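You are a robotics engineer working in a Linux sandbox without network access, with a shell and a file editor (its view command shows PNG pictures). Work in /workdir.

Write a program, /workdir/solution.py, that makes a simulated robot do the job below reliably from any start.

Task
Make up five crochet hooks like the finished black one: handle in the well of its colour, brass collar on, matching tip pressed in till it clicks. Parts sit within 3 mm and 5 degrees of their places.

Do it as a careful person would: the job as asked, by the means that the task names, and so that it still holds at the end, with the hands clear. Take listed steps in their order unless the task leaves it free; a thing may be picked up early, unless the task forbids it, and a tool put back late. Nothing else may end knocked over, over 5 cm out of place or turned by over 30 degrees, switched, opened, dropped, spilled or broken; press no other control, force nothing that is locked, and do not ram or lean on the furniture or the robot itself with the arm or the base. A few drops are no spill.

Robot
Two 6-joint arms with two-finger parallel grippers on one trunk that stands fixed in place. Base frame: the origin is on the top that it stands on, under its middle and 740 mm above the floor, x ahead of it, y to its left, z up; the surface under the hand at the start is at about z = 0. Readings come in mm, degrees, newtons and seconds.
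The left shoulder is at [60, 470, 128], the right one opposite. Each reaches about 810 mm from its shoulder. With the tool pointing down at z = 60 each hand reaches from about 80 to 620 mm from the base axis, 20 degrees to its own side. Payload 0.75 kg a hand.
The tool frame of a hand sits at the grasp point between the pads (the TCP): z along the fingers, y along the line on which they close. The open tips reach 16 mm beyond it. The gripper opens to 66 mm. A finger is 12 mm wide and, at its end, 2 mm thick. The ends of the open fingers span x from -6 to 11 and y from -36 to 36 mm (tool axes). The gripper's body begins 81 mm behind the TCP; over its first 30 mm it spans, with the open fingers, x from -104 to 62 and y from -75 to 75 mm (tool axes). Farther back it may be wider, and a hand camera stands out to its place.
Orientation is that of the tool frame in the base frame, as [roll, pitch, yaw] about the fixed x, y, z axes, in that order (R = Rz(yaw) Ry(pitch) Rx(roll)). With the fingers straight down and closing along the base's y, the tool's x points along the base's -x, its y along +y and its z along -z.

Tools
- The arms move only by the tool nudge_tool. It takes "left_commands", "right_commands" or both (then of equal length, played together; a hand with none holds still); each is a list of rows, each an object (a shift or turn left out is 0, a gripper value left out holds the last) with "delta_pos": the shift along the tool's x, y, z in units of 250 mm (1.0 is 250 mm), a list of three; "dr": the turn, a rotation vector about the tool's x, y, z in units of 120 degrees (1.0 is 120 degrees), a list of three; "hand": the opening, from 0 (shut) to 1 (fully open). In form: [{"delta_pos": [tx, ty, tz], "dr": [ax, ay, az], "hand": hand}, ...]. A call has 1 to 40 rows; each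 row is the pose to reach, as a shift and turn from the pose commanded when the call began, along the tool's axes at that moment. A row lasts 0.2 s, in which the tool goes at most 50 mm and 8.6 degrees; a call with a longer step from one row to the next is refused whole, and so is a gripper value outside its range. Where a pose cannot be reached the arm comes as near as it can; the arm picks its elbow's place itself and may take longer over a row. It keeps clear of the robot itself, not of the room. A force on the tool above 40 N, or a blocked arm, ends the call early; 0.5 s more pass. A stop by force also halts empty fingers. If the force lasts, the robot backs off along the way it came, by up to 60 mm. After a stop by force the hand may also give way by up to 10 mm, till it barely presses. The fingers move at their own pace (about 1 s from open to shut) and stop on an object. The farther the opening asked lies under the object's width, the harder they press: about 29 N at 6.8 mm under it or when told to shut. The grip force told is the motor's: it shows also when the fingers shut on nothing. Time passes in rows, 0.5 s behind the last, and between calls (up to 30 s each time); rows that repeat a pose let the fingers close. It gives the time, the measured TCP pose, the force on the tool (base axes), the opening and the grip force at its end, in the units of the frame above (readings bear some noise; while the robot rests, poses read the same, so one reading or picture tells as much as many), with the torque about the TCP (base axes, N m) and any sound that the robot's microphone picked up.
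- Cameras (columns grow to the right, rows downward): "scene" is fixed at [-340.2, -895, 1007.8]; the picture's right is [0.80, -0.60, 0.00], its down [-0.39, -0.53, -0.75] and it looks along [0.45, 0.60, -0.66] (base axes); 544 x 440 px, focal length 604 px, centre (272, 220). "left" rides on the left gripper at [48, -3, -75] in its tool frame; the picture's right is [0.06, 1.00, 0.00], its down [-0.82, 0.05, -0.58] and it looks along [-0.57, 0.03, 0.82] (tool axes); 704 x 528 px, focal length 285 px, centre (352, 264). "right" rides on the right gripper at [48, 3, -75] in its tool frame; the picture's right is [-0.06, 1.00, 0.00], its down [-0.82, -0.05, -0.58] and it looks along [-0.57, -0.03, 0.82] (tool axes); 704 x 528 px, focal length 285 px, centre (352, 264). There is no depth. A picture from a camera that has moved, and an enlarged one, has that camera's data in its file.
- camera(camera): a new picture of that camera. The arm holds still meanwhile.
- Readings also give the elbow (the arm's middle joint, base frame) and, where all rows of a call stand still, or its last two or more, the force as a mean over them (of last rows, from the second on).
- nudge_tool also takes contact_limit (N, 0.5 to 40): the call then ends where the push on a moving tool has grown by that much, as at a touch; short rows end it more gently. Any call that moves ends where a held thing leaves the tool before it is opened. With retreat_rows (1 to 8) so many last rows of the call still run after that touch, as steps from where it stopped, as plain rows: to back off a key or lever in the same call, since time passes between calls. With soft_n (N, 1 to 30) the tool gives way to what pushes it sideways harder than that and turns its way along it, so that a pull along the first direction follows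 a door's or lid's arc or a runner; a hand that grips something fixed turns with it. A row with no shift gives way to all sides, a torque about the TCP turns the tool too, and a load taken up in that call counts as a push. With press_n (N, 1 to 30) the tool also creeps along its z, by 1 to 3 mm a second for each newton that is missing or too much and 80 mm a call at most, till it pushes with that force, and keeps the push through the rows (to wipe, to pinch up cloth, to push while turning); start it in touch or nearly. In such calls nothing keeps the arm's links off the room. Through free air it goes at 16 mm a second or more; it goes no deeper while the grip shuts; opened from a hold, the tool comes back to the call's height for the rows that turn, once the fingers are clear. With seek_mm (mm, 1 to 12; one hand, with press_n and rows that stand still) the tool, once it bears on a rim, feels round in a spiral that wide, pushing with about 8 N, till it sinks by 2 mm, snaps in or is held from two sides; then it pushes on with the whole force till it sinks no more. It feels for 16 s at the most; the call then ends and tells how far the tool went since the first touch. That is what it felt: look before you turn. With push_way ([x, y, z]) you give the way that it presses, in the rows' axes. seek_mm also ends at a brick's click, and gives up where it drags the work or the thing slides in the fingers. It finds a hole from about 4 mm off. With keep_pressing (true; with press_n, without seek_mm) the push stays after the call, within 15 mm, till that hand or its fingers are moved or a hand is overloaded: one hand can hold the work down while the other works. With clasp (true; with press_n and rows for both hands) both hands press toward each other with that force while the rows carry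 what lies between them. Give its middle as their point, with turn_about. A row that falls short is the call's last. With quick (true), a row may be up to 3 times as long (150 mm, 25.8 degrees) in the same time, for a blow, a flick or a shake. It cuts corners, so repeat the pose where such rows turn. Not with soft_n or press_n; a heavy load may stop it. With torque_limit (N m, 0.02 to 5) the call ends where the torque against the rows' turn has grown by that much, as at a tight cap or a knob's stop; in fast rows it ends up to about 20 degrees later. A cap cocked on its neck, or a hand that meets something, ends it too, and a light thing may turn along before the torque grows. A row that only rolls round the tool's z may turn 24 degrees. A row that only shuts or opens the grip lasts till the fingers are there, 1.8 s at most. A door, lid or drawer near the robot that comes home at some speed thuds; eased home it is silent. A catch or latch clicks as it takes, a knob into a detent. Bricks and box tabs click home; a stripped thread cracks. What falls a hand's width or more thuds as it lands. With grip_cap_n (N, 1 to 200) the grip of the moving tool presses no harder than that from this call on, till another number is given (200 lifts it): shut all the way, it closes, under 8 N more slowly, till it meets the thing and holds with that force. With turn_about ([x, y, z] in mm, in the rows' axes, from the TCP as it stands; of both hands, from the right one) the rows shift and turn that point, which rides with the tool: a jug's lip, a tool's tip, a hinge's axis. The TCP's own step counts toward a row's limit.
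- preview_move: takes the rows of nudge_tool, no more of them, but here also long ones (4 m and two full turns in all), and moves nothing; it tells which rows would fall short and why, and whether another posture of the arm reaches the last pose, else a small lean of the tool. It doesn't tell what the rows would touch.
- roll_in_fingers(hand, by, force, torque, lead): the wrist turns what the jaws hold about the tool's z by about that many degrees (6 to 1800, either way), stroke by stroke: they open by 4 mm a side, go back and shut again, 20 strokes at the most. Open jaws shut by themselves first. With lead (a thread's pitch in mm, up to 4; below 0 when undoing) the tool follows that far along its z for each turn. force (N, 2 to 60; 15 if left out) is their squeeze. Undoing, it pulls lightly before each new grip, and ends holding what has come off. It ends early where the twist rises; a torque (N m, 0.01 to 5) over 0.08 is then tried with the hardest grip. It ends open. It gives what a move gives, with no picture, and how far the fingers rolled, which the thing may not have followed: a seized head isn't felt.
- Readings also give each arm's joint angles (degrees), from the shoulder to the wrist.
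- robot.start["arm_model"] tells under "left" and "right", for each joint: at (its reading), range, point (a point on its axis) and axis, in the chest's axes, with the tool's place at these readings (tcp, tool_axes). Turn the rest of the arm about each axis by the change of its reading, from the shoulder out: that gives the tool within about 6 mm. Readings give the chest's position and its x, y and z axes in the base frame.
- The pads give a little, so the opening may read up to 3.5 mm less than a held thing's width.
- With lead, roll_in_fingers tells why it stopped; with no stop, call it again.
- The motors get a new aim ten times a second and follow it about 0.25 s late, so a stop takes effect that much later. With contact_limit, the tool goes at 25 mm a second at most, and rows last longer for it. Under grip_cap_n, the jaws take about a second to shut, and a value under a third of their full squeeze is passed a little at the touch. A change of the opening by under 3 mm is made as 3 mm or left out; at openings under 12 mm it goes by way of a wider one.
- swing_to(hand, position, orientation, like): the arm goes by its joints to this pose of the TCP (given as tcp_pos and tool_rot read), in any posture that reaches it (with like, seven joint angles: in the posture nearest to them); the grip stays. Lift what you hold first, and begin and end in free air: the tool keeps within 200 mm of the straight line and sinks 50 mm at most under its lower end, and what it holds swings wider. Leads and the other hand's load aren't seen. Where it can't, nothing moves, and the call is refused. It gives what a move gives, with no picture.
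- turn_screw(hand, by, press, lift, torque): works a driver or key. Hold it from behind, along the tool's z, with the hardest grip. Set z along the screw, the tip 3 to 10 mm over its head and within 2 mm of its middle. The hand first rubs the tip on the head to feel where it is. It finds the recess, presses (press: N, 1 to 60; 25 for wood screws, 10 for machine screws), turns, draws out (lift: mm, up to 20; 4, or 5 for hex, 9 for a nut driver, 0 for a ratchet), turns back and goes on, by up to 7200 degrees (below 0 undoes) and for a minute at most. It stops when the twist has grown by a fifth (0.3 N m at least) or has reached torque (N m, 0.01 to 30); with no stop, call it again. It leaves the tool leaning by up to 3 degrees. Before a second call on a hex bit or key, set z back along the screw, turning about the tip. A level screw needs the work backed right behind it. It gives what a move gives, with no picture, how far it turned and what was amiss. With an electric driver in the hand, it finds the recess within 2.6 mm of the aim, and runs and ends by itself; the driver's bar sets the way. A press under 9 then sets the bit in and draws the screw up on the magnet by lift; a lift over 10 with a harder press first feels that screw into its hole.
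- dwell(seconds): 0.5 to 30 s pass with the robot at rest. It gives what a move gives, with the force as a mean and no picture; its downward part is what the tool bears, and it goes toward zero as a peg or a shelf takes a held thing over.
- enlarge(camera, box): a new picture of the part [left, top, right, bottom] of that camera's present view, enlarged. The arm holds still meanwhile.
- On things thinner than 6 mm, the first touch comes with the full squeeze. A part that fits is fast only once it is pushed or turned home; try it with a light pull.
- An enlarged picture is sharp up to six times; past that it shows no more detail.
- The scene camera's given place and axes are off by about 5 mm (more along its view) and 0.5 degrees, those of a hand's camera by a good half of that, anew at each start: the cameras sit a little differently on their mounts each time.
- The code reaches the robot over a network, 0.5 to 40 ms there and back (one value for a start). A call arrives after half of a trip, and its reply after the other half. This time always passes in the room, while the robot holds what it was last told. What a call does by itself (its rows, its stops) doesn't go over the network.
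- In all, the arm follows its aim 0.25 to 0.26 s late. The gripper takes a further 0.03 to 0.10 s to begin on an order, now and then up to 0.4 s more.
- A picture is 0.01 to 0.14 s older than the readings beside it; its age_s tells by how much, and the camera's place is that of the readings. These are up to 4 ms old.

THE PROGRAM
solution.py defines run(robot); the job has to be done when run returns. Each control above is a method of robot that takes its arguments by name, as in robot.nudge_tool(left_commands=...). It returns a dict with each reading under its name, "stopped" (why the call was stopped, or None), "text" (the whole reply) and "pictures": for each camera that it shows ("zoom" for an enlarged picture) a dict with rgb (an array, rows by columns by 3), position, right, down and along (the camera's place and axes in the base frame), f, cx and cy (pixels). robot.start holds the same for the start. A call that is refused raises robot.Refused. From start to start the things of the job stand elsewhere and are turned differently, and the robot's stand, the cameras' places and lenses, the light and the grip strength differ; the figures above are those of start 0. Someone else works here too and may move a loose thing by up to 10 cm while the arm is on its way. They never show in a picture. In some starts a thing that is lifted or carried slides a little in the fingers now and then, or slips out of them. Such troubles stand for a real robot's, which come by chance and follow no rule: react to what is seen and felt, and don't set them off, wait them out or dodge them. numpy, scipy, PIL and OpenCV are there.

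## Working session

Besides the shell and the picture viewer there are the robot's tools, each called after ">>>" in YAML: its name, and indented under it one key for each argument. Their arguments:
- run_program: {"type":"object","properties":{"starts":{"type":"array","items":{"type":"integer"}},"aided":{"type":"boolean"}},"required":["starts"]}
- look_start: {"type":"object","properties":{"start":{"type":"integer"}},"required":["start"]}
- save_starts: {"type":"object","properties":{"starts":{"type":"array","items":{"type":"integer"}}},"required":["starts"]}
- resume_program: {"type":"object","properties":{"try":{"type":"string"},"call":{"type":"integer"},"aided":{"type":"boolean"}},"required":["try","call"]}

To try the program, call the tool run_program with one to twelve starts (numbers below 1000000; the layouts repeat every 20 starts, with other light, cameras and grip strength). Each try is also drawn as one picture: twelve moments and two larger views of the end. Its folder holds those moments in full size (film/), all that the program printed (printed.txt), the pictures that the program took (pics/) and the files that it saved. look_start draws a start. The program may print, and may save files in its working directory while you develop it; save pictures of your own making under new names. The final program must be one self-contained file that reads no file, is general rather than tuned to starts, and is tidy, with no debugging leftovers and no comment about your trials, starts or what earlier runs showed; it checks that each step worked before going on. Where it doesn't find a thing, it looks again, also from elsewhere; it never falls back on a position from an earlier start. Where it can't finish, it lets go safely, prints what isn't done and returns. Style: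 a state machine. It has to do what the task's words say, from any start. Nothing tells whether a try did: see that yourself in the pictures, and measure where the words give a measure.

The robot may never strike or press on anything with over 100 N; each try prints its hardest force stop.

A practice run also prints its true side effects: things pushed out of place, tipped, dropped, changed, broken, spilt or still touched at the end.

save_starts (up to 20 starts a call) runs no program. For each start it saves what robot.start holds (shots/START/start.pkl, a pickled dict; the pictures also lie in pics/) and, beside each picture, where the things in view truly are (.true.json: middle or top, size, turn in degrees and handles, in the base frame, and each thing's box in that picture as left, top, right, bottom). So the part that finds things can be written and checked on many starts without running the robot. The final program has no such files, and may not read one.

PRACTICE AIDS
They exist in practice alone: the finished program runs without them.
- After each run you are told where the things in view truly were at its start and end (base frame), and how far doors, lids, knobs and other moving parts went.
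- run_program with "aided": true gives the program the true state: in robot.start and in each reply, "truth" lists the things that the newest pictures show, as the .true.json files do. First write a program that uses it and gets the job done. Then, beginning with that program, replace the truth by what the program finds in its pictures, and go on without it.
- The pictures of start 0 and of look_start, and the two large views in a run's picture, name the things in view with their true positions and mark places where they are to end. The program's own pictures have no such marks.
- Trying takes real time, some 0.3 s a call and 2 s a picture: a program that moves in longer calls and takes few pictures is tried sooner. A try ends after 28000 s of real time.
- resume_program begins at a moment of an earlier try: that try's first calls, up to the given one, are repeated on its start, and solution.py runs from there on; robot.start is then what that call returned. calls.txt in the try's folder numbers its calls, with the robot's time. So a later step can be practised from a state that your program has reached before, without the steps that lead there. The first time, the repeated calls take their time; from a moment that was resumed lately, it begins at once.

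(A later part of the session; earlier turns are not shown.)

```bash
cd /workdir; cat src/60_job.py; cat dev/dbg.py; cat dev/build.sh
```

```text
# ---------------------------------------------------------------- the job

PAD = np.array([2.9, 0.0, 11.0])  # where the pads hold a part, in the tool frame
SPOTS = ((290, 150), (290, -450), (290, -130), (290, -290), (290, 10), (290, 290), (380, -450),
         (380, -130), (380, 150), (200, -130), (200, -400), (200, 150))


class Move:
    """One transfer: an arm takes a part with a certain grasp and sets it into a mouth."""

    def __init__(self, arm, part, lean, heading, goal, cost):
        self.arm, self.part, self.lean, self.heading, self.goal, self.cost = arm, part, lean, heading, goal, cost
        self.setting = None
        self.opening = part.width + 17


class Goal:
    """Where a part goes: its seat on a fixture, how deep that lies, and the hook it belongs to."""

    def __init__(self, fixture, seat, depth, colour=None):
        self.fixture, self.seat, self.depth, self.colour = fixture, np.array(seat, float), depth, colour

    def point(self):
        return carry(self.fixture.place(), self.seat)


def grasp(part, foot, heading, lean):
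    """The tool's pose that holds an upright part whose foot is at a point."""
    R = pointing(heading, lean)
    return pose(R, foot + part.hold * UP - R @ PAD)


class Job:
    """The state machine. Each state is a method that returns the next state."""

    def __init__(self, robot):
        self.robot, self.world = robot, World(robot)
        self.hooks = {colour: {} for colour in COLOURS}
        self.move = None
        self.troubles = 0

    def run(self):
        state = self.start
        while state:
            try:
                self.world.note('STATE', state.__name__, self.move and (self.move.arm.side, str(self.move.part)))
                state = state()
            except (Trouble, self.robot.Refused) as trouble:
                print(f"{state.__name__}: {trouble}")
                self.world.note('TROUBLE', trouble)
                self.troubles += 1
                state = self.recover if state != self.finish else None

    # ------------------------------------------------------------ states

    def start(self):
        for arm in self.world.arms:
            arm.mount, share = calibrate_mount(self.robot.start["pictures"][arm.side], arm.read_mount, arm.opening)
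            self.world.note('mount', share)
            arm.sync()
        return self.survey

    def survey(self):
        """Look from one spot after another until every fixture and every part is found."""
        world = self.world
        for spot in SPOTS:
            if all(f.found for f in world.fixtures) and not self.missing():
                return self.choose
            arm = world.left if spot[1] > 0 else world.right
            self.make_room(arm)
            world.travel(arm, self.view(arm, spot), arm.FULL_OPENING)
            shot = world.look(arm)
            for fixture in (world.stand, world.tray, world.rack):
                if not fixture.found:
                    world.fix(arm, shot, fixture, (np.array(spot), (130, 170)))
            for part in self.missing():
                home = world.rack if part.kind == "handle" else world.tray
                if home.found:
                    world.hunt(shot, part, spot, 170)
        print("not found:", *[f.name for f in world.fixtures if not f.found], *self.missing())
        return self.finish

    def choose(self):
        """Plan the next transfer: first the handles, then the collars, then the tips."""
        world = self.world
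        if self.missing():
            return self.survey
        for kind in SEATS:
            todo = [colour for colour in COLOURS if kind not in self.hooks[colour]]
            if todo:
                break
        else:
            return self.finish
        moves = []
        for colour in todo if kind == "handle" else todo[-1:]:
            part = (next(c for c in world.collars if not c.fitted) if kind == "collar"
                    else getattr(world, kind + "s")[colour])
            seat = world.stand.wells[colour] + (SEATS[kind] - WELL_DEPTH) * UP
            goal = Goal(world.stand, seat, WELL_DEPTH if kind == "handle" else 12.0, colour)
            foot = part.place()[:3, 3]
            moves += [self.plan(arm, part, foot, goal) for arm in world.arms]
            for hole in world.holes if kind == "handle" else []:
                for first, second in itertools.permutations(world.arms):
                    move = self.plan(first, part, foot, Goal(world.rack, hole, 13.0))
                    if move.cost < np.inf:
                        move.cost += 6 + self.plan(second, part, move.goal.point(), goal).cost
                        moves.append(move)
        self.move = move = min(moves, key=lambda m: m.cost)
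        world.note('plan', move.arm.side, move.part, move.goal.colour, move.cost, move.lean / DEG, move.heading / DEG, move.setting and move.setting / DEG)
        if move.cost == np.inf:
            raise Trouble(f"no arm can take a {kind} to its place")
        return self.approach

    def approach(self):
        """Bring the open fingers around the part, measuring it on the way down."""
        world, move = self.world, self.move
        arm, part = move.arm, move.part
        self.make_room(arm)

        def above(height):
            T = part.place()
            foot = carry(T, part.hold * UP) - (part.hold - height) * UP
            return grasp(part, foot, move.heading, move.lean)

        top = part.length - part.hold + 5
        world.travel(arm, above(top + 35), move.opening)
        for height in (top + 8, 6, 0):
            shot = world.look(arm)
            if part.kind == "tip":
                shot = world.zoom(arm, shot, carry(part.place(), 25 * UP), 2)
            off = world.refit(shot, part)
            if off is None or not world.coloured(shot, part, part.place()):
                last, part.local = part.place()[:3, 3], None
                world.hunt(shot, part, last, 110)
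                raise Trouble(f"the {part} is not where it was")
            arm.settle(above(height), 0.9 if height == 0 else 2.5)
        return self.take

    def take(self):
        """Shut the fingers and lift the part clear."""
        world, move = self.world, self.move
        arm, part = move.arm, move.part
        T, holder = part.place(), part.holder
        arm.grip(0, 4)
        if not self.holds(arm, part):
            part.local = None
            raise Trouble(f"missed the {part}")
        if holder is world.rack and part.kind == "handle" and T[2, 3] < BOARD_TOP - 5:
            world.holes.append(part.local[:3, 3].copy())
        part.put(T, arm)
        part.local[1, 3] -= carry(part.local, part.hold * UP)[1]
        arm.held = part
        if not arm.slide(shifted(arm.place(), 32 * UP), learn=False) or not self.holds(arm, part):
            raise Trouble(f"could not lift the {part}")
        self.measure_held(world.look(arm))
        return self.carry

    def carry(self):
        """Take the part over its mouth and line it up."""
        world, move = self.world, self.move
        arm, part, goal = move.arm, move.part, move.goal
        handle = self.hooks[goal.colour]["handle"] if part.kind != "handle" else None
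        world.travel(arm, self.over_seat(goal.depth + 42))
        for height in (16, 7, 3):
            shot = world.look(arm)
            if height > 3:
                close = self.measure_held(shot)
                if handle and world.refit(close, handle, 0.4, 0.3, 0.015) is None:
                    raise Trouble(f"cannot see the {handle}")
            arm.settle(self.over_seat(goal.depth + height), 0.6 if height == 3 else 2.0, 4)
        return self.insert

    def insert(self):
        """Lower the part into its mouth, giving way sideways."""
        move = self.move
        arm, part, goal = move.arm, move.part, move.goal
        rest = 4.0 if part.kind == "tip" else 0.7
        stuck = 0
        for _ in range(16):
            left = part.place()[2, 3] - goal.point()[2] - rest
            self.world.note('left', left, part.place()[:2, 3] - self.seat()[:2])
            if left < 0.8 or stuck > 1:
                break
            step = min(left, 2.5 if left + rest > goal.depth - 4 else 7.0) + 2 * stuck
            if not arm.slide(self.over_seat(left + rest - step), 5.0, rest=3, learn=False):
                break
            stuck = stuck + 1 if part.place()[2, 3] - goal.point()[2] - rest > left - 0.3 * step else 0
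        if part.place()[2, 3] - goal.point()[2] > rest + 4:
            raise Trouble(f"the {part} does not go in")
        return self.press if part.kind == "tip" else self.release

    def press(self):
        """Push the tip along its axis until it clicks."""
        arm, part = self.move.arm, self.move.part
        for force in (12, 20, 28):
            arm.send([arm.aim] * 10, press_n=force, push_way=(-UP @ arm.aim[:3, :3]).tolist())
            arm.lose_aim()
            self.world.note('pressed', part.place()[:3, 3] - self.seat())
            if "click" in arm.reply["text"]:
                return self.release
        print(f"no click from the {part}")
        return self.release

    def release(self):
        world, move = self.world, self.move
        arm, part, goal = move.arm, move.part, move.goal
        seat = self.seat()
        arm.grip(move.opening - 3)
        arm.held = None
        part.put(pose(p=seat), goal.fixture)
        arm.slide(shifted(arm.place(), (part.length - part.hold + 25) * UP), 15.0, learn=False)
        return self.check

    def check(self):
        """See that the part sits in its place."""
        world, move = self.world, self.move
        arm, part, goal = move.arm, move.part, move.goal
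        shot = world.zoom(arm, world.look(arm), carry(part.place(), min(part.length / 2, 20) * UP), 2)
        off = world.refit(shot, part, 0.6, 4.0)
        world.note('check', part, off)
        if goal.colour:
            self.hooks[goal.colour][part.kind], part.fitted = part, True
        else:
            world.holes = [hole for hole in world.holes if norm(hole - goal.seat) > 5]
        return self.choose

    def recover(self):
        if self.troubles > 3 or any(arm.held for arm in self.world.arms):
            return self.finish
        return self.choose

    def finish(self):
        """Let go, take the hands clear and say what is not done."""
        for arm in self.world.arms:
            self.park(arm)
        for colour, hook in self.hooks.items():
            for kind in SEATS:
                if kind not in hook:
                    print(f"not done: the {kind} of the {colour} hook")

    # ------------------------------------------------------------ helpers

    def missing(self):
        world = self.world
        return [part for part in (*world.handles.values(), *world.tips.values(), *world.collars) if part.local is None]

    @staticmethod
    def holds(arm, part):
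        return part.width - 4 < arm.opening < part.width + 1.5

    @staticmethod
    def view(arm, spot, height=260.0):
        """A pose from which the hand's camera looks down on a spot."""
        heading = bearing(np.array(spot) - arm.chain.shoulder[:2])
        for back in range(0, 400, 20):
            T = pose(pointing(heading, min(back, 150) / 10 * DEG), [*spot, height] - back * spin(2, heading)[:, 0])
            if arm.chain.slack(arm.posture(T)) > 0:
                break
        return T

    def park(self, arm):
        home = arm.chain.shoulder * [0, 1.1, 0] + [330, 0, 270]
        if norm(arm.place()[:3, 3] - home) > 40:
            self.world.travel(arm, pose(pointing(0), home))

    def make_room(self, arm):
        self.park(self.world.arms[arm is self.world.left])

    def seat(self):
        """Where the foot of the part in hand is to end."""
        part, goal = self.move.part, self.move.goal
        if part.kind == "handle":
            return goal.point()
        return carry(self.hooks[goal.colour]["handle"].place(), 102 * UP) - 12 * UP

    def over_seat(self, height):
        """The tool's pose that has the part in hand upright, at a height over its seat."""
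        move = self.move
        R = pointing(move.setting + bearing(move.goal.fixture.place()[:, 0]), move.lean)
        R = aligning(R @ move.part.local[:3, 2], UP) @ R
        return pose(R, self.seat() + height * UP - R @ move.part.local[:3, 3])

    def measure_held(self, shot):
        """Measure how the part sits between the pads. Returns the enlarged shot."""
        world, arm, part = self.world, self.move.arm, self.move.part
        if not self.holds(arm, part):
            raise Trouble(f"lost the {part}")
        close = world.zoom(arm, shot, carry(part.place(), (0.6 * part.hold if part.kind == "handle" else -8) * UP), 2)
        turn = {"handle": 0.08, "collar": 0.03, "tip": 0.04}[part.kind]
        T, share, _ = world.fit(close, part, part.place(), arm.place() @ pose(p=PAD), [3, 0.6, 3, 0.01, turn, 0.01],
                                (20, 12, 7, 4, 3))
        if share > 0.5:
            part.put(T, arm)
        world.note('held', part, carry(part.local, part.hold * UP), part.local[:3, 2])
        return close

    def strain(self, arm, part, foot, heading, lean):
        """How awkward it is to work on an upright part with this grasp; infinite if it can't be done."""
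        world = self.world
        T = grasp(part, foot, heading, lean)
        postures = np.array([arm.posture(shifted(T, height * UP)) for height in (0, 14, 30, 48, 68)])
        if min(arm.chain.slack(q) for q in postures) < 0:
            return np.inf
        near = [other for other in world.parts() if other is part or norm(other.place()[:2, 3] - foot[:2]) < 8]
        gap = world.clearance(arm, postures, part.width + 17, but=near, other_arm=False)
        if gap[0] < 1 or gap[1:].min() < 4:
            return np.inf
        elbow, roll, pitch, turn = np.abs(postures[0, 2:]) / DEG
        return (max(0, 14 - gap[1:].min()) * 0.6 + max(0, 60 - elbow) / 8 + (roll / 45) ** 2
                + max(0, 35 - pitch) / 8 + (turn / 110) ** 2 + (lean / DEG / 22) ** 2)

    def plan(self, arm, part, foot, goal):
        """The easiest way for an arm to take a part from `foot` to the goal."""
        world = self.world
        best = Move(arm, part, 0.0, 0.0, goal, np.inf)
        if max(norm(point[:2] - arm.chain.shoulder[:2]) for point in (foot, goal.point())) > 720:
            return best
        turns = np.arange(0, 360, 15) * DEG
        yaw = bearing(goal.fixture.place()[:, 0])
        facing = bearing(world.tip_facing()) if part.kind == "tip" else 0.0
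        for lean in np.array([0, 12, 22, 30, 36] if part.kind == "handle" else [0, 12]) * DEG:
            if 2 * (lean / DEG / 22) ** 2 > best.cost:
                break
            takes = np.array([self.strain(arm, part, foot, facing + turn, lean) for turn in turns])
            if takes.min() == np.inf:
                continue
            sets = np.array([self.strain(arm, part, goal.point(), yaw + turn, lean) for turn in turns])
            sets += 2 * np.cos(turns) ** 4 * (goal.fixture is world.stand)
            i, j = [(takes + sets).argmin()] * 2 if part.kind == "tip" else (takes.argmin(), sets.argmin())
            if takes[i] + sets[j] < best.cost:
                best = Move(arm, part, lean, facing + turns[i], goal, takes[i] + sets[j])
                best.setting = turns[j]
        return best


def run(robot):
    Job(robot).run()


# ---- dev hooks
import pickle, time, os
np.set_printoptions(suppress=True, precision=2, linewidth=200)
_LOG = open('log.txt', 'w')
_N = [0]
_LAST = {'shot': None, 'im': None, 'name': None}
def L(*a):
    print(*[round(float(x), 2) if isinstance(x, (float, np.floating)) else x for x in a], file=_LOG, flush=True)
def _canvas(shot):
    if _LAST['shot'] is not shot:
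        _N[0] += 1
        _LAST.update(shot=shot, name='v%03d.jpg' % _N[0], im=cv2.resize(np.clip(shot.rgb[:, :, ::-1], 0, 255).astype('uint8'), None, fx=1.5, fy=1.5, interpolation=cv2.INTER_CUBIC))
    return _LAST['im']
def _dots(shot, P, col):
    im = _canvas(shot)
    for p in shot.pixel(P): cv2.circle(im, tuple(np.clip((p + 0.5) * 1.5 * 8 - 4, -1e5, 1e5).astype(int).tolist()), 8, col, -1, cv2.LINE_AA, 3)
def _note(self, kind, *a):
    if kind == 'fit':
        shot, part, edges, offset, good, change = a
        _dots(shot, edges[good, :3], (0, 255, 0)); _dots(shot, edges[~good, :3], (0, 0, 255))
        cv2.imwrite(_LAST['name'], _LAST['im'])
        L('   fit', _LAST['name'], part, 'share', good.mean(), len(good), 'bias', np.median(offset), change[:3], change[3:] / DEG)
    else:
        L('  ', kind, *a)
World.note = _note
_send = Arm.send
def _dsend(self, aims, opening=None, **o):
    r = _send(self, aims, opening, **o); rep = self.reply
    L('    mv', self.side[0], 't', rep['time'], 'n', len(aims), 'at', self.place()[:3, 3], 'lag', (self.q - self.chain.solve(self.aim)) / DEG, 'F', self.force, 'w', self.opening, rep[self.side + '_grasp_force'], o or '', rep['stopped'] or '', rep.get('sound', ''))
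    if o or not r: L('    TEXT', rep['text'][:400].replace('\n', ' | '), [k for k in rep if not k.startswith(('left_', 'right_', 'chest'))])
    return r
Arm.send = _dsend
_MOVES = []
_follow = Arm.follow
def _dfollow(self, postures, pace=32.0, rest=2, opening=None, learn=True, **o):
    q0, c0, sy = self.q.copy(), self.chain.solve(self.aim), self.synced
    r = _follow(self, postures, pace, rest, opening, learn, **o)
    _MOVES.append(dict(side=self.side, q0=q0, c0=c0, q1=self.q.copy(), c1=self.chain.solve(self.aim), via=np.array(postures), pace=pace, rest=rest, learn=learn, ok=r and sy, way=self.way.copy(), load=self.chain.jacobian(self.q)[1], J=self.chain.jacobian(self.q)[0], F=self.force, t=self.reply['time']))
    return r
Arm.follow = _dfollow
_run = run
def run(robot):
    try: _run(robot)
    finally: pickle.dump(_MOVES, open('moves.pkl', 'wb'))
#!/bin/bash
# usage: build.sh [suffix files...]
cd /workdir; cat src/[0-9]*.py "$@" > solution.py; python3 -c "import ast;ast.parse(open('solution.py').read())"; cat src/[0-9]*.py > dev/core.py
```

```bash
cd /workdir; cat src/30_vision.py src/40_things.py
```

```text
# ---------------------------------------------------------------- edges and pictures
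# An edge model is an array with one row per edge point: its place, the edge's direction, the
# way out of the shape, and weights of the log colour that is higher inside than outside.

COLOURS = ("red", "yellow", "green", "blue", "purple")
CONTRAST = {"red": (1, -0.6, -0.4), "yellow": (0.4, 0.5, -0.9), "green": (-0.8, 0.8, 0),
            "blue": (-0.8, 0, 0.8), "purple": (0.1, -0.8, 0.7), "brass": (0.8, 0.4, -1.0),
            "black": (-0.4, -0.3, -0.3), "grey": (-0.8, 0.1, 0.7), "light": (0.2, 0.4, 0.5)}
PAINTS = {"red": (170, 32, 35), "yellow": (200, 155, 20), "green": (35, 120, 55), "blue": (40, 80, 165),
          "purple": (115, 45, 140)}


def chroma(rgb):
    tone = np.log(np.asarray(rgb, float) + 10)
    return tone - tone.mean(-1, keepdims=True)


def edge_points(points, along, out, colour):
    return np.hstack(np.broadcast_arrays(points, along, out, np.array(CONTRAST[colour], float)))


def line_edge(a, b, out, count, colour):
    a, b = np.array(a, float), np.array(b, float)
    return edge_points(a + (b - a) * (np.arange(count)[:, None] + 0.5) / count, unit(b - a), out, colour)


def ring_edge(centre, radius, count, colour):
    R = spin(2, (np.arange(count) + 0.5) * 2 * np.pi / count)
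    return edge_points(centre + radius * R[..., 0], R[..., 1], R[..., 0], colour)


def carry_edges(T, edges):
    R = T[:3, :3].T
    return np.hstack([carry(T, edges[:, :3]), edges[:, 3:6] @ R, edges[:, 6:9] @ R, edges[:, 9:]])


def camera_pose(picture):
    axes = np.array([picture["right"], picture["down"], picture["along"]], float).T
    return pose(rotation(rotation_vector(axes)), picture["position"])


def finger_edges(opening):
    edges = []
    for side in (-1, 1):
        near, far = (np.array([x, side * opening / 2, 15.5]) for x in (7.7, -1.9))
        back, inner = np.array([0.211, side * 0.4, -1]), np.array([-0.321, side * 0.08, -1])
        corner = near + [0, side * 3.0, 0]
        edges += [line_edge(near - [1.4, 0, 0], far + [1.4, 0, 0], [0, -side, 0], 8, "black"),
                  line_edge(corner + 2 * back, corner + 26 * back, [1, 0, 1], 12, "black"),
                  line_edge(far + 2 * inner, far + 22 * inner, [0, -side, 0], 12, "black")]
    return np.vstack(edges)


def finger_hulls(opening):
    """Each finger as a convex body: rows of a face's normal and offset, in the tool frame."""
    slices = ((15.5, -1.9, 7.7, 0, 3), (-40, -22, 20, 4, 26), (-55, -29, 29, 5, 30), (-77, -29, 29, 5, 30))
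    return [ConvexHull([(x, side * (opening / 2 + y), z) for z, x0, x1, y0, y1 in slices
                        for x in (x0, x1) for y in (y0, y1)]).equations for side in (-1, 1)]


def sample(image, pixels, blend=cv2.INTER_LINEAR):
    flat = pixels.astype(np.float32).reshape(len(pixels), -1, 2)
    values = cv2.remap(image, flat, None, blend, borderMode=cv2.BORDER_CONSTANT, borderValue=[np.nan] * 3)
    return values.reshape(pixels.shape[:-1] + (3,))


class Shot:
    """A picture with the best guess of its camera's pose."""

    def __init__(self, picture, T, mount=None, opening=0.0):
        self.rgb = np.asarray(picture["rgb"], np.float32)
        self.size = np.array(self.rgb.shape[1::-1])
        self.focal, self.centre = picture["f"], np.array([picture["cx"], picture["cy"]]) - 0.5
        self.T = T
        self.fingers = [] if mount is None else [faces @ mount for faces in finger_hulls(opening)]
        self.tones = None

    @property
    def eye(self):
        return self.T[:3, 3]

    def local(self, points):
        return (points - self.eye) @ self.T[:3, :3]

    def project(self, local):
        return self.centre + self.focal * local[..., :2] / np.maximum(local[..., 2:], 1)

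    def pixel(self, points):
        return self.project(self.local(points))

    def behind_fingers(self, local):
        hidden = np.zeros(len(local), bool)
        for faces in self.fingers:
            slope = local @ faces[:, :3].T
            cut = (1.2 - faces[:, 3]) / np.where(np.abs(slope) < 1e-9, 1e-9, slope)
            hidden |= np.where(slope < 0, cut, 0).max(1) < np.minimum(np.where(slope < 0, 1, cut).min(1), 1)
        return hidden

    def sees(self, points):
        local = self.local(points)
        pixels = self.project(local)
        return ((local[:, 2] > 20) & (pixels > 5).all(1) & (pixels < self.size - 6).all(1)
                & ~self.behind_fingers(local))

    def shows(self, points, colour):
        """For each of the points, whether it has this one of the five colours."""
        tint = chroma(sample(self.rgb, self.pixel(points)))
        nearest = (tint @ unit(chroma(list(PAINTS.values()))).T).argmax(1)
        wanted = COLOURS.index("yellow" if colour == "brass" else colour)
        return (nearest == wanted) & (norm(tint) > 0.25)

    def match(self, edges, reach):
        """Look for each edge along its normal, within `reach` pixels.

        Returns how far out it lies, whether it was seen, and the pixels it moves per mm.
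        """
        points, local = edges[:, :3], self.local(edges[:, :3])
        pixels = self.project(local)
        along = unit(self.pixel(points + 0.05 * edges[:, 3:6]) - pixels)
        normal = along[:, ::-1] * [1, -1]
        normal *= np.where((normal * (self.pixel(points + 0.05 * edges[:, 6:9]) - pixels)).sum(1) < 0, -1, 1)[:, None]
        gain = np.c_[normal * self.focal, -(normal * (pixels - self.centre)).sum(1)] / local[:, 2:]

        steps = np.arange(-reach - 2, reach + 2.01, 0.5)
        rgb = sample(self.rgb, pixels[:, None, None] + normal[:, None, None] * steps[:, None, None]
                     + along[:, None, None] * np.array([[-1], [0], [1]])).mean(2)
        tone = np.einsum("nkc,nc->nk", np.log(rgb + 12), edges[:, 9:])
        contrast = np.nan_to_num(tone[:, :-8] + tone[:, 1:-7] + tone[:, 2:-6]
                                 - tone[:, 8:] - tone[:, 7:-1] - tone[:, 6:-2]) / 3
        sharpness = np.nan_to_num(norm(rgb[:, 3:-5] - rgb[:, 5:-3]))
        best = (np.clip(contrast, 0, 0.5) * np.sqrt(sharpness) * np.exp(-0.5 * (steps[4:-4] / reach) ** 2)).argmax(1)
        rows = np.arange(len(edges))
        across = np.nan_to_num(rgb[rows[:, None], best[:, None] + np.arange(9)])
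        drop = -np.diff(np.einsum("nkc,nc->nk", across, unit(across[:, :2].sum(1) - across[:, -2:].sum(1))))
        drop = np.clip(drop - 0.3 * drop.max(1, keepdims=True), 0, None)
        offset = steps[best + 4] + drop @ np.arange(-1.75, 1.76, 0.5) / np.maximum(drop.sum(1), 1e-6)
        return offset, contrast[rows, best] > 0.06, gain @ self.T[:3, :3].T

    def sweep(self, edges, shifts, gap):
        """How well the edges fit the picture at each of the shifts."""
        if self.tones is None:
            self.tones = np.log(cv2.GaussianBlur(self.rgb, (0, 0), 0.8) + 12)
            cells = np.stack(np.meshgrid(*(np.arange(2, n, 4) for n in self.size)), -1)
            rays = np.concatenate([(cells - self.centre) / self.focal, np.ones_like(cells[..., :1])], -1)
            hidden = self.behind_fingers(500 * rays.reshape(-1, 3)).reshape(cells.shape[:2])
            self.tones[cv2.resize(hidden.astype(np.uint8), tuple(self.size.tolist())) > 0] = np.nan
        moves = (shifts @ self.T[:3, :3]).astype(np.float32)
        tones = []
        for side in (-gap, gap):
            local = self.local(edges[:, :3] + side * edges[:, 6:9]).astype(np.float32)
            scale = np.float32(self.focal) / np.maximum(local[:, 2:] + moves[:, 2], 1)
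            pixels = np.stack([(local[:, i:i + 1] + moves[:, i]) * scale + np.float32(self.centre[i])
                               for i in (0, 1)], -1)
            tones.append(sample(self.tones, pixels, cv2.INTER_NEAREST))
        contrast = ((tones[0] - tones[1]) @ edges[:, 9:, None].astype(np.float32))[..., 0]
        return np.clip(np.nan_to_num(contrast), -0.15, 0.3).sum(0)


def robust_step(H, offset, information, pull, reach):
    """The change that best explains the edges' offsets and a prior, and what is known after it."""
    step = np.zeros(H.shape[1])
    noise = max(0.35, reach / 5) ** 2 * max(1.0, len(H) / 30)
    for width in (reach / 2, reach / 4, reach / 4):
        weight = 1 / (1 + ((offset - H @ step) / width) ** 2) / noise
        total = information + H.T @ (H * weight[:, None])
        step = np.linalg.solve(total, H.T @ (weight * offset) + information @ pull)
    return step, total


def rigid_gain(points, gain, pivot):
    """Pixels that edges move per twist of their body about the pivot."""
    return np.hstack([gain, np.cross(points - pivot, gain)])


def calibrate_mount(picture, mount, opening):
    """Find the camera's place on the hand from the fingertips in its picture."""
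    shot, edges, change = Shot(picture, mount), finger_edges(opening), np.zeros(6)
    information = np.diag(1 / np.array([8, 8, 8, 0.002, 0.002, 0.002]) ** 2)
    for reach in (16, 12, 8, 4, 2, 2):
        moved = carry_edges(twist(change), edges)
        offset, seen, gain = shot.match(moved, reach)
        H = rigid_gain(moved[:, :3], gain, np.zeros(3))
        change = change + robust_step(H[seen], offset[seen], information, -change, reach)[0]
    return inverse(twist(change)) @ mount, np.mean(seen & (np.abs(offset) < 0.7))


# ---------------------------------------------------------------- the things of the job

WELL_DEPTH, BOARD_TOP = 28.0, 19.0
SEATS = {"handle": 0.0, "collar": 90.0, "tip": 90.0}  # a part's foot above the handle's foot
SHANKS = dict(zip(COLOURS, (6, 7, 8, 9, 10)), black=12)


class Fixture:
    """A block that stands on the table and carries parts."""

    def __init__(self, name, size, belief):
        self.name, self.size, self.belief = name, np.array(size, float), belief
        self.slots = belief.add([1.0, 1.0, 0.01])
        self.top, self.found = size[2], False

    def place(self, mean=None):
        x, y, yaw = (self.belief.mean if mean is None else mean)[self.slots]
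        return pose(spin(2, yaw), (x, y, 0))

    def covers(self, point, margin=0.0):
        return (np.abs(carry(inverse(self.place()), point))[:2] < self.size[:2] / 2 + margin).all()

    def sides(self):
        for axis, sign in itertools.product((0, 1), (-1, 1)):
            out, along = sign * np.eye(3)[axis], np.eye(3)[1 - axis] * self.size / 2
            yield out * self.size / 2 - along, out * self.size / 2 + along, out, int(norm(along) / 6)

    def edges(self, T, eye):
        eye, lift, edges = carry(inverse(T), eye), self.top * UP, []
        for a, b, out, count in self.sides():
            facing = (eye - a) @ out > 0
            edges.append(line_edge(a + lift * (not facing), b + lift * (not facing), out, count, "grey"))
        return carry_edges(T, np.vstack(edges))


class Stand(Fixture):
    """The wooden stand: six wells in a row, each with a dot of its colour beside it."""

    def __init__(self, belief):
        super().__init__("stand", (300, 80, 39), belief)
        self.wells = {c: np.array([48.0 * k - 120, 11.9, self.top]) for k, c in enumerate(SHANKS)}
        self.dots = {c: well - [0, 35.2, 0] for c, well in self.wells.items()}
        self.model = np.vstack(
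            [ring_edge(dot, 9.8, 14, colour) for colour, dot in self.dots.items()]
            + [ring_edge(self.wells[colour], 9.4, 10, "black") for colour in COLOURS]
            + [line_edge(a + self.top * UP, b + self.top * UP, out, count // 2 + 2, "light")
               for a, b, out, count in self.sides()])

    def edges(self, T, eye):
        return carry_edges(T, self.model)


class Part:
    """A turned part. Its frame has the origin at the foot and z along the axis."""

    def __init__(self, kind, colour):
        self.kind, self.colour = kind, colour
        self.holder, self.local = None, None
        self.fitted = False
        if kind == "handle":
            self.bodies = [(0, 2, 7.5), (2, 89.5, 9.0), (89.5, 90, 8.5), (90, 101.2, 6.0), (101.2, 102, 5.2)]
            self.hold, self.width = 78.0, 18.0
        elif kind == "collar":
            self.bodies = [(0, 0.8, 8.2), (0.8, 11.2, 9.0), (11.2, 12, 8.2)]
            self.hold, self.width = 8.0, 18.0
        else:
            self.hold, self.width = 26.0, SHANKS[colour]
            self.bodies = [(0, 1, 2.0), (1, 12, 3.0), (12, 15, 7.5), (15, 46, self.width / 2), (46, 76, self.width / 2 + 0.5)]
        self.length = self.bodies[-1][1]

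    def __str__(self):
        return f"{self.colour} {self.kind}"

    def place(self):
        return self.local if self.holder is None else self.holder.place() @ self.local

    def put(self, T, holder):
        self.holder = holder
        self.local = T if holder is None else inverse(holder.place()) @ T

    def gap(self, T, eye, points, beyond=1.0):
        """How far the lines of sight to the points pass outside the part."""
        eye, rays = carry(inverse(T), eye), (points - eye) @ T[:3, :3]
        nearest = -(rays[:, :2] @ eye[:2]) / np.maximum((rays[:, :2] ** 2).sum(1), 1e-9)
        gap = np.full(len(points), np.inf)
        for low, high, radius in self.bodies:
            ends = np.sort((np.array([[low], [high]]) - eye[2]) / (rays[:, 2] + 1e-9), axis=0)
            first, last = np.maximum(ends[0], 0), np.minimum(ends[1], beyond)
            miss = norm(eye[:2] + np.clip(nearest, first, last)[:, None] * rays[:, :2]) - radius
            gap = np.where(first <= last, np.minimum(gap, miss), gap)
        return gap

    def edges(self, T, eye):
        """The outline as seen from the eye, and the mouth of the bore."""
        view, edges = carry(inverse(T), eye), []
        for low, high, radius in self.bodies[:4 if self.kind == "tip" else None]:
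            ends = (low,) if self.kind == "tip" and high > 15 else (low, high)
            edges += [ring_edge(z * UP, radius, 28, self.colour) for z in ends]
            if norm(view[:2]) > 1.3 * radius and high - low > 2:
                for side in (-1, 1):
                    out = spin(2, bearing(view) + side * np.arccos(radius / norm(view[:2])))[:, 0]
                    edges.append(line_edge(radius * out + low * UP, radius * out + high * UP, out,
                                           int((high - low) / 7) + 2, self.colour))
        edges = np.vstack(edges)
        edges = edges[self.gap(np.eye(4), view, edges[:, :3] + 0.03 * edges[:, 6:9], np.inf) > 0]
        if self.kind == "handle" and view[2] > self.length + 0.6 * norm(view[:2]):
            edges = np.vstack([edges, ring_edge(101 * UP, 3.1, 12, "black")])
        if self.kind == "collar" and view[2] > self.length + 0.6 * norm(view[:2]):
            mouth = ring_edge(11.2 * UP, 6.45, 20, self.colour) * np.repeat([1, 1, -1, 1], 3)
            edges = np.vstack([edges, mouth[mouth[:, :2] @ unit(view[:2]) > 0]])
        return carry_edges(T, edges)

    def skin(self, T, eye):
        """Points that show the part's colour."""
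        if self.kind == "collar":
            return carry(T, ring_edge(10 * UP, 8.0, 12, "brass")[:, :3])
        axis = carry(T, np.linspace(16, 0.85 * self.length, 12)[:, None] * UP)
        return axis + unit(eye - axis) * self.width

    def balls(self, T):
        """Spheres (centre and radius) that stand in for the part."""
        rows = [(z, radius) for low, high, radius in self.bodies if high - low > 2
                for z in np.linspace(low, high, 2 * int((high - low) / 11 + 1) + 1)[1::2]]
        heights, radii = np.array(rows).T
        return np.c_[carry(T, heights[:, None] * UP), radii]
```

```bash
cd /workdir; cat src/50_world.py; ls runs; ls runs/013*
```

```text
# ---------------------------------------------------------------- what the robot knows

class World:
    """The arms, the fixtures and the parts; looks that update them, and moves among them."""

    def __init__(self, robot):
        self.robot, self.belief = robot, Belief()
        self.left, self.right = self.arms = [Arm(robot, side, self.belief) for side in ("left", "right")]
        self.stand = Stand(self.belief)
        self.rack = Fixture("handle board", (190, 170, BOARD_TOP), self.belief)
        self.tray = Fixture("tip board", (240, 190, BOARD_TOP), self.belief)
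        self.fixtures = [self.stand, self.rack, self.tray]
        self.handles = {colour: Part("handle", colour) for colour in COLOURS}
        self.tips = {colour: Part("tip", colour) for colour in COLOURS}
        self.collars = [Part("collar", "brass") for _ in COLOURS]
        self.sample = [Part("handle", "black"), Part("tip", "black")]
        seat = self.stand.wells["black"] - WELL_DEPTH * UP
        for part in self.sample:
            part.holder, part.local = self.stand, pose(p=seat + SEATS[part.kind] * UP)
        self.holes = []

    def parts(self):
        """The parts whose places are known."""
        every = [*self.handles.values(), *self.collars, *self.tips.values(), *self.sample]
        return [part for part in every if part.local is not None and getattr(part.holder, "found", True)]

    def support(self, point):
        """The fixture under a point (None for the table) and the height of its top."""
        for fixture in self.fixtures:
            if fixture.found and fixture.covers(point):
                return fixture, fixture.top
        return None, 0.0

    def tip_facing(self):
        """The way that the hooks of the tips open while they stand in their board."""
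        side = sum(tip.local[1, 3] for tip in self.tips.values() if tip.holder is self.tray)
        return self.tray.place()[:3, 0] * (1 if side > 0 else -1)

    # ------------------------------------------------------------ looking

    def snap(self, arm):
        picture = self.robot.camera(camera=arm.side)["pictures"][arm.side]
        arm.read(camera_pose(picture) @ inverse(arm.read_mount))
        return Shot(picture, arm.place() @ arm.mount, arm.mount, arm.opening)

    def zoom(self, arm, shot, point, factor=3):
        """An enlarged picture about a point, from where the shot was taken."""
        half = shot.size // (2 * factor)
        centre = np.clip(shot.pixel(point), half, shot.size - half).astype(int)
        box = [*(centre - half).tolist(), *(centre + half).tolist()]
        picture = self.robot.enlarge(camera=arm.side, box=box)["pictures"]["zoom"]
        return Shot(picture, shot.T, arm.mount, arm.opening)

    def visible(self, shot, edges, but=None):
        """The edges (or points) that neither the fingers nor a part hide."""
        edges = edges[shot.sees(edges[:, :3])]
        for part in self.parts():
            if part is not but and len(edges):
                edges = edges[part.gap(part.place(), shot.eye, edges[:, :3]) > 0.7]
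        return edges

    def landmarks(self, shot, fixture, T):
        """A fixture's edges that are seen from near and steeply enough to be measured."""
        edges = fixture.edges(T, shot.eye)
        rays = shot.eye - edges[:, :3]
        return self.visible(shot, edges[norm(rays) ** 2 < 650 * rays[:, 2]])

    def align(self, arm, shot, fixture, guess, loose):
        """Fit the belief to a fixture's edges, starting from a guess of the fixture's place.

        Returns the share of the edges that fit, how surprising the fit is, and the new belief.
        """
        prior, cover, slots = self.belief.mean.copy(), self.belief.cover.copy(), fixture.slots
        mean = prior.copy()
        mean[slots] = guess
        if loose:
            prior[slots] = guess
        cover[slots, slots] += np.square([60, 60, 0.4] if loose else [0.15, 0.15, 0.001])
        information = np.linalg.inv(cover)
        for reach in (10, 7, 4, 2, 2):
            tool, T = arm.place(mean), fixture.place(mean)
            shot.T = tool @ arm.mount
            edges = self.landmarks(shot, fixture, T)
            if len(edges) < 12:
                return 0.0, 0.0, None
            offset, seen, gain = shot.match(edges, reach)
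            H = -rigid_gain(edges[:, :3], gain, tool[:3, 3]) @ arm.sensitivity(mean)
            H[:, slots] = rigid_gain(edges[:, :3], gain, T[:3, 3])[:, [0, 1, 5]]
            step, total = robust_step(H[seen], offset[seen], information, prior - mean, reach)
            mean += step
        share = np.mean(seen & (np.abs(offset - H @ step) < 0.9))
        if not fixture.found:
            share *= min(1.0, len(edges) / (0.7 * len(fixture.edges(T, shot.eye))))
        if fixture is self.stand:
            dots = [(self.visible(shot, carry(T, [fixture.dots[colour]])), colour) for colour in COLOURS]
            wrong = [not shot.shows(dot, colour)[0] for dot, colour in dots if len(dot)]
            share *= sum(wrong) <= 0.3 * len(wrong)
        return share, (mean - prior) @ information @ (mean - prior), (mean, np.linalg.inv(total))

    def guesses(self, shot, fixture, centre, half):
        """The best places (x, y, yaw) for a fixture in a rectangle of the table."""
        def best(centre, shifts, yaws, gap, stride):
            for yaw in yaws:
                edges = fixture.edges(pose(spin(2, yaw), [*centre, 0]), shot.eye)[::stride]
                score = shot.sweep(edges, shifts, gap)
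                yield score.max(), np.r_[centre + shifts[score.argmax(), :2], yaw]

        turn = 360 if fixture is self.stand else 180
        rough = sorted(best(centre, grid(*half, 8), np.arange(0, turn, 5) * DEG, 8, 2), key=lambda r: -r[0])
        fine = [max(best(g[:2], grid(15, 15, 2.5), g[2] + np.arange(-4, 5, 2) * DEG, 4, 1), key=lambda r: r[0])
                for _, g in rough[:4]]
        return [g for _, g in sorted(fine, key=lambda r: -r[0])]

    def fix(self, arm, shot, fixture, search=None):
        """Update the belief from a fixture in a shot; `search` is a rectangle to find it in."""
        known = self.belief.mean[fixture.slots]
        period = 2 * np.pi if fixture is self.stand else np.pi
        done = False
        shot.T = arm.place() @ arm.mount
        for guess in [known] if search is None else self.guesses(shot, fixture, *search)[:2]:
            guess[2] -= period * np.round((guess[2] - known[2]) / period)
            for loose in (False, True)[not fixture.found:]:
                share, surprise, belief = self.align(arm, shot, fixture, guess, loose)
                done = share > (0.85 if not fixture.found else 0.7 if loose else 0.6) and surprise < 35
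                self.note('fix', arm.side, fixture.name, loose, share, surprise, guess)
                if done:
                    self.belief.mean, self.belief.cover = belief
                    fixture.found = True
                    break
            if done:
                break
        shot.T = arm.place() @ arm.mount
        return done

    def note(self, *a):
        pass

    def look(self, arm):
        shot = self.snap(arm)
        counts = [(len(self.landmarks(shot, f, f.place())), f) for f in self.fixtures if f.found]
        for count, fixture in sorted(counts, key=lambda c: -c[0]):
            if count >= 20:
                self.fix(arm, shot, fixture) or self.fix(arm, shot, fixture, (fixture.place()[:2, 3], (130, 130)))
        return shot

    def fit(self, shot, part, T, frame, spread, reaches=(8, 5, 3, 2, 2)):
        """Fit a part's pose to a shot, from T, with a prior spread of twists in a frame.

        Returns the pose, the share of the visible edges that fit, and their number.
        """
        change, fitted = np.zeros(6), T
        information = np.diag(1 / np.square(spread))
        floor = self.support(T[:3, 3])[1]
        for reach in reaches:
            edges = part.edges(fitted, shot.eye)
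            edges = self.visible(shot, edges[edges[:, 2] > floor + 1], but=part)
            if len(edges) < 8:
                return T, 0.0, 0
            offset, seen, gain = shot.match(edges, reach)
            H = rigid_gain(edges[:, :3], gain, carry(frame, change[:3])) @ np.kron(np.eye(2), frame[:3, :3])
            step, _ = robust_step(H[seen], offset[seen], information, -change, reach)
            change = change + step
            fitted = frame @ twist(change) @ inverse(frame) @ T
        good = seen & (np.abs(offset - H @ step) < 0.5 * reach)
        self.note('fit', shot, part, edges, offset, good, change)
        return fitted, good.mean(), good.sum()

    def coloured(self, shot, part, T):
        points = self.visible(shot, part.skin(T, shot.eye), but=part)
        return len(points) > 0 and shot.shows(points, part.colour).mean() > 0.55

    def resting(self, part, point):
        """The upright poses that a loose part can have at a point of the table."""
        fixture, top = self.support(point)
        sunk = {("handle", self.rack): [13, 0], ("handle", self.stand): [WELL_DEPTH], ("tip", self.tray): [11]}
        depths = sunk.get((part.kind, fixture), [] if part.kind == "tip" else [0])
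        return [pose(p=[*point[:2], top - depth]) for depth in depths]

    def hunt(self, shot, part, centre, half):
        """Look for a part in a rectangle of the table, and note its place if it is found."""
        found, cell = [], grid(24, 24, 1.5)
        for tile in grid(half + 24, half + 24, 48) + [*centre[:2], 0]:
            for there in self.resting(part, tile):
                if shot.sees(carry(there, np.linspace(0, part.length, 3)[:, None] * UP)).any():
                    edges = part.edges(there, shot.eye)
                    edges = edges[edges[:, 2] > self.support(tile)[1] + 1]
                    score = shot.sweep(edges, cell, 1.5) / len(edges)
                    found.append((score.max(), shifted(there, cell[score.argmax()])))
        results = []
        for score, T in sorted(found, key=lambda f: -f[0])[:14]:
            taken = any(norm(other.place()[:2, 3] - T[:2, 3]) < 13 for other in self.parts())
            if score > 0.08 and not taken and self.coloured(shot, part, T):
                T, share, count = self.fit(shot, part, T, T, [3, 3, 0.3, 0.01, 0.01, 0.001], (4, 3, 2, 2))
                if share > 0.62 and count >= 10:
                    results.append((share + score + 0.25 * (T[2, 3] < self.support(T[:3, 3])[1] - 5), T))
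        if results:
            T = max(results, key=lambda r: r[0])[1]
            part.put(T, self.support(T[:3, 3])[0])
            self.note('found', part, T[:3, 3], [round(float(r[0]), 2) for r in results])
        return bool(results)

    def refit(self, shot, part, spread=3.0, lift=0.4, tilt=0.012):
        """Measure a resting part anew. Returns how far it was off, or None if it is not there."""
        T = part.place()
        T = pose(aligning(T[:3, 2], UP) @ T[:3, :3], T[:3, 3])
        reaches = (8, 5, 3, 2, 2) if shot.focal < 400 else (16, 10, 6, 4, 3)
        fitted, share, count = self.fit(shot, part, T, T, [spread, spread, lift, tilt, tilt, 0.001], reaches)
        if share < 0.5 or count < 8:
            return None
        part.put(shifted(fitted, (T[2, 3] - fitted[2, 3]) * UP), part.holder)
        return fitted[:3, 3] - T[:3, 3]

    # ------------------------------------------------------------ moving

    def clearance(self, arm, postures, opening, held=None, but=(), other_arm=True):
        """The least distance from the arm to anything else, for each posture."""
        centres, radii = arm.balls(postures, opening, held)
        other = self.arms[arm is self.left]
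        others, sizes = other.balls(other.q[None], other.opening)
        balls = [np.c_[others[0], sizes]] * other_arm + [[(0, 0, z, 60) for z in range(0, 600, 60)]]
        balls += [part.balls(part.place()) for part in self.parts() if part.holder is not arm and part not in but]
        balls = np.vstack(balls)
        flat = centres.reshape(-1, 3)
        squares = (flat ** 2).sum(1)[:, None] - 2 * flat @ balls[:, :3].T + (balls[:, :3] ** 2).sum(1)
        gap = np.minimum((np.sqrt(np.abs(squares)) - balls[:, 3]).min(1), flat[:, 2])
        for fixture in self.fixtures:
            if fixture.found:
                outside = np.abs(carry(inverse(fixture.place()), flat)) - fixture.size * [0.5, 0.5, 1]
                gap = np.minimum(gap, norm(np.maximum(outside, 0)))
        return (gap.reshape(len(postures), -1) - radii).min(1)

    def travel(self, arm, T, opening=None):
        """Take the hand to T on a way that keeps clear of everything."""
        arm.sync()
        chain, start, goal = arm.chain, arm.q, arm.posture(T)
        if chain.slack(goal) < -4 * DEG:
            raise Trouble("out of reach")
        held = arm.held and arm.held.balls(arm.held.local)
        width = max(arm.opening, opening or 0)

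        def raised(q, height, inward=0.0):
            there = shifted(chain.forward(q), height * UP - inward * spin(2, q[0])[:, 0])
            return np.clip(chain.solve(there), np.minimum(chain.LOW, q), np.maximum(chain.HIGH, q))

        ends = [chain.forward(q) for q in (start, goal)]
        room = self.clearance(arm, np.array([start, goal]), width, held)

        def cost(a, b):
            length = norm(chain.forward(a)[:3, 3] - chain.forward(b)[:3, 3]) + 60 * np.abs(a - b).max()
            if length < 1:
                return 0.0, np.inf
            postures = np.linspace(a, b, int(length / 12) + 2)
            tcp = chain.links(postures)[4]
            need = np.min([r + 0.3 * norm(tcp - end[:3, 3]) for r, end in zip(room, ends)], 0).clip(max=28)
            gap = self.clearance(arm, postures, width, held)
            return length + 40 + 60 * np.maximum(need - gap, 0).max() + 2000 * (gap.min() < min(3, *room) - 1), gap.min()

        lifts = (0, 30, 65, 105, 150)
        ups, downs = ([raised(q, h) if h else q for h in lifts] for q in (start, goal))
        up_costs, down_costs = [cost(start, q)[0] for q in ups], [cost(q, goal)[0] for q in downs]
        best, way = np.inf, None
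        for detour in (None, (40, 0), (40, 110), (0, -90), (110, 110)):
            for i, j in sorted(np.ndindex(5, 5), key=lambda p: up_costs[p[0]] + down_costs[p[1]]):
                middle = [ups[i], downs[j]]
                if detour:
                    middle.insert(1, raised((ups[i] + downs[j]) / 2, *detour))
                total = up_costs[i] + down_costs[j]
                if total + norm(chain.forward(ups[i])[:3, 3] - chain.forward(downs[j])[:3, 3]) < best:
                    total += sum(cost(a, b)[0] for a, b in zip(middle, middle[1:]))
                    if total < best:
                        best, way = total, middle + [goal]
            if best < 1800:
                break
        self.note('travel', arm.side, best, room)
        if best > 3000:
            raise Trouble("no clear way")
        if not arm.follow(way, opening=opening):
            raise Trouble("the arm was stopped on its way")

002_start1
003_start0
004_start12
005_start12
006_start1
006_start2
006_start9
007_start10
007_start4
008_start1
008_start2
009_start1
010_start1
011_start1
012_start0
012_start1
012_start2
013_start0
013_start1
013_start2
013_start3
runs/013_start0:
calls.txt
film
film.png
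log.txt
moves.pkl
pics
printed.txt
solution.py
v001.jpg
v002.jpg
v003.jpg
v004.jpg
v005.jpg
v006.jpg
v007.jpg
v008.jpg
v009.jpg
v010.jpg
v011.jpg
v012.jpg
v013.jpg
v014.jpg
v015.jpg
v016.jpg
v017.jpg
v018.jpg
v019.jpg
v020.jpg
v021.jpg
v022.jpg
v023.jpg
v024.jpg
v025.jpg
v026.jpg
v027.jpg
v028.jpg
v029.jpg
v030.jpg
v031.jpg
v032.jpg
v033.jpg
v034.jpg
v035.jpg
v036.jpg
v037.jpg
v038.jpg
v039.jpg
v040.jpg
v041.jpg
v042.jpg
v043.jpg
v044.jpg
v045.jpg
v046.jpg
v047.jpg
v048.jpg
v049.jpg
v050.jpg
v051.jpg
v052.jpg
v053.jpg
v054.jpg
v055.jpg
v056.jpg
v057.jpg
v058.jpg
v059.jpg
v060.jpg
v061.jpg
v062.jpg
v063.jpg
v064.jpg
v065.jpg
v066.jpg
v067.jpg
v068.jpg
v069.jpg
v070.jpg
v071.jpg
v072.jpg
v073.jpg
v074.jpg
v075.jpg
v076.jpg
v077.jpg
v078.jpg

runs/013_start1:
calls.txt
film
film.png
log.txt
moves.pkl
pics
printed.txt
solution.py
v001.jpg
v002.jpg
v003.jpg
v004.jpg
v005.jpg
v006.jpg
v007.jpg
v008.jpg
v009.jpg
v010.jpg
v011.jpg
v012.jpg
v013.jpg
v014.jpg
v015.jpg
v016.jpg
v017.jpg
v018.jpg
v019.jpg
v020.jpg
v021.jpg
v022.jpg
v023.jpg
v024.jpg
v025.jpg
v026.jpg
v027.jpg
v028.jpg
v029.jpg
v030.jpg
v031.jpg
v032.jpg
v033.jpg
v034.jpg
v035.jpg
v036.jpg
v037.jpg
v038.jpg
v039.jpg
v040.jpg

runs/013_start2:
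calls.txt
film
film.png
log.txt
moves.pkl
pics
printed.txt
solution.py
v001.jpg
v002.jpg
v003.jpg
v004.jpg
v005.jpg
v006.jpg
v007.jpg
v008.jpg
v009.jpg
v010.jpg
v011.jpg
v012.jpg
v013.jpg
v014.jpg
v015.jpg
v016.jpg
v017.jpg
v018.jpg
v019.jpg
v020.jpg
v021.jpg
v022.jpg
v023.jpg
v024.jpg
v025.jpg
v026.jpg
v027.jpg
v028.jpg
v029.jpg
v030.jpg
v031.jpg
v032.jpg
v033.jpg
v034.jpg
v035.jpg
v036.jpg
v037.jpg
v038.jpg
v039.jpg
v040.jpg
v041.jpg
v042.jpg
v043.jpg
v044.jpg
v045.jpg
v046.jpg
v047.jpg
v048.jpg
v049.jpg
v050.jpg
v051.jpg
v052.jpg
v053.jpg
v054.jpg
v055.jpg
v056.jpg
v057.jpg
v058.jpg
v059.jpg
v060.jpg
v061.jpg
v062.jpg
v063.jpg
v064.jpg
v065.jpg
v066.jpg
v067.jpg
v068.jpg
v069.jpg
v070.jpg
v071.jpg
v072.jpg
v073.jpg
v074.jpg
v075.jpg
v076.jpg
v077.jpg
v078.jpg
v079.jpg
v080.jpg
v081.jpg
v082.jpg
v083.jpg

runs/013_start3:
calls.txt
film
film.png
log.txt
moves.pkl
pics
printed.txt
solution.py
v001.jpg
v002.jpg
v003.jpg
v004.jpg
v005.jpg
v006.jpg
v007.jpg
v008.jpg
v009.jpg
v010.jpg
v011.jpg
v012.jpg
v013.jpg
v014.jpg
v015.jpg
v016.jpg
```

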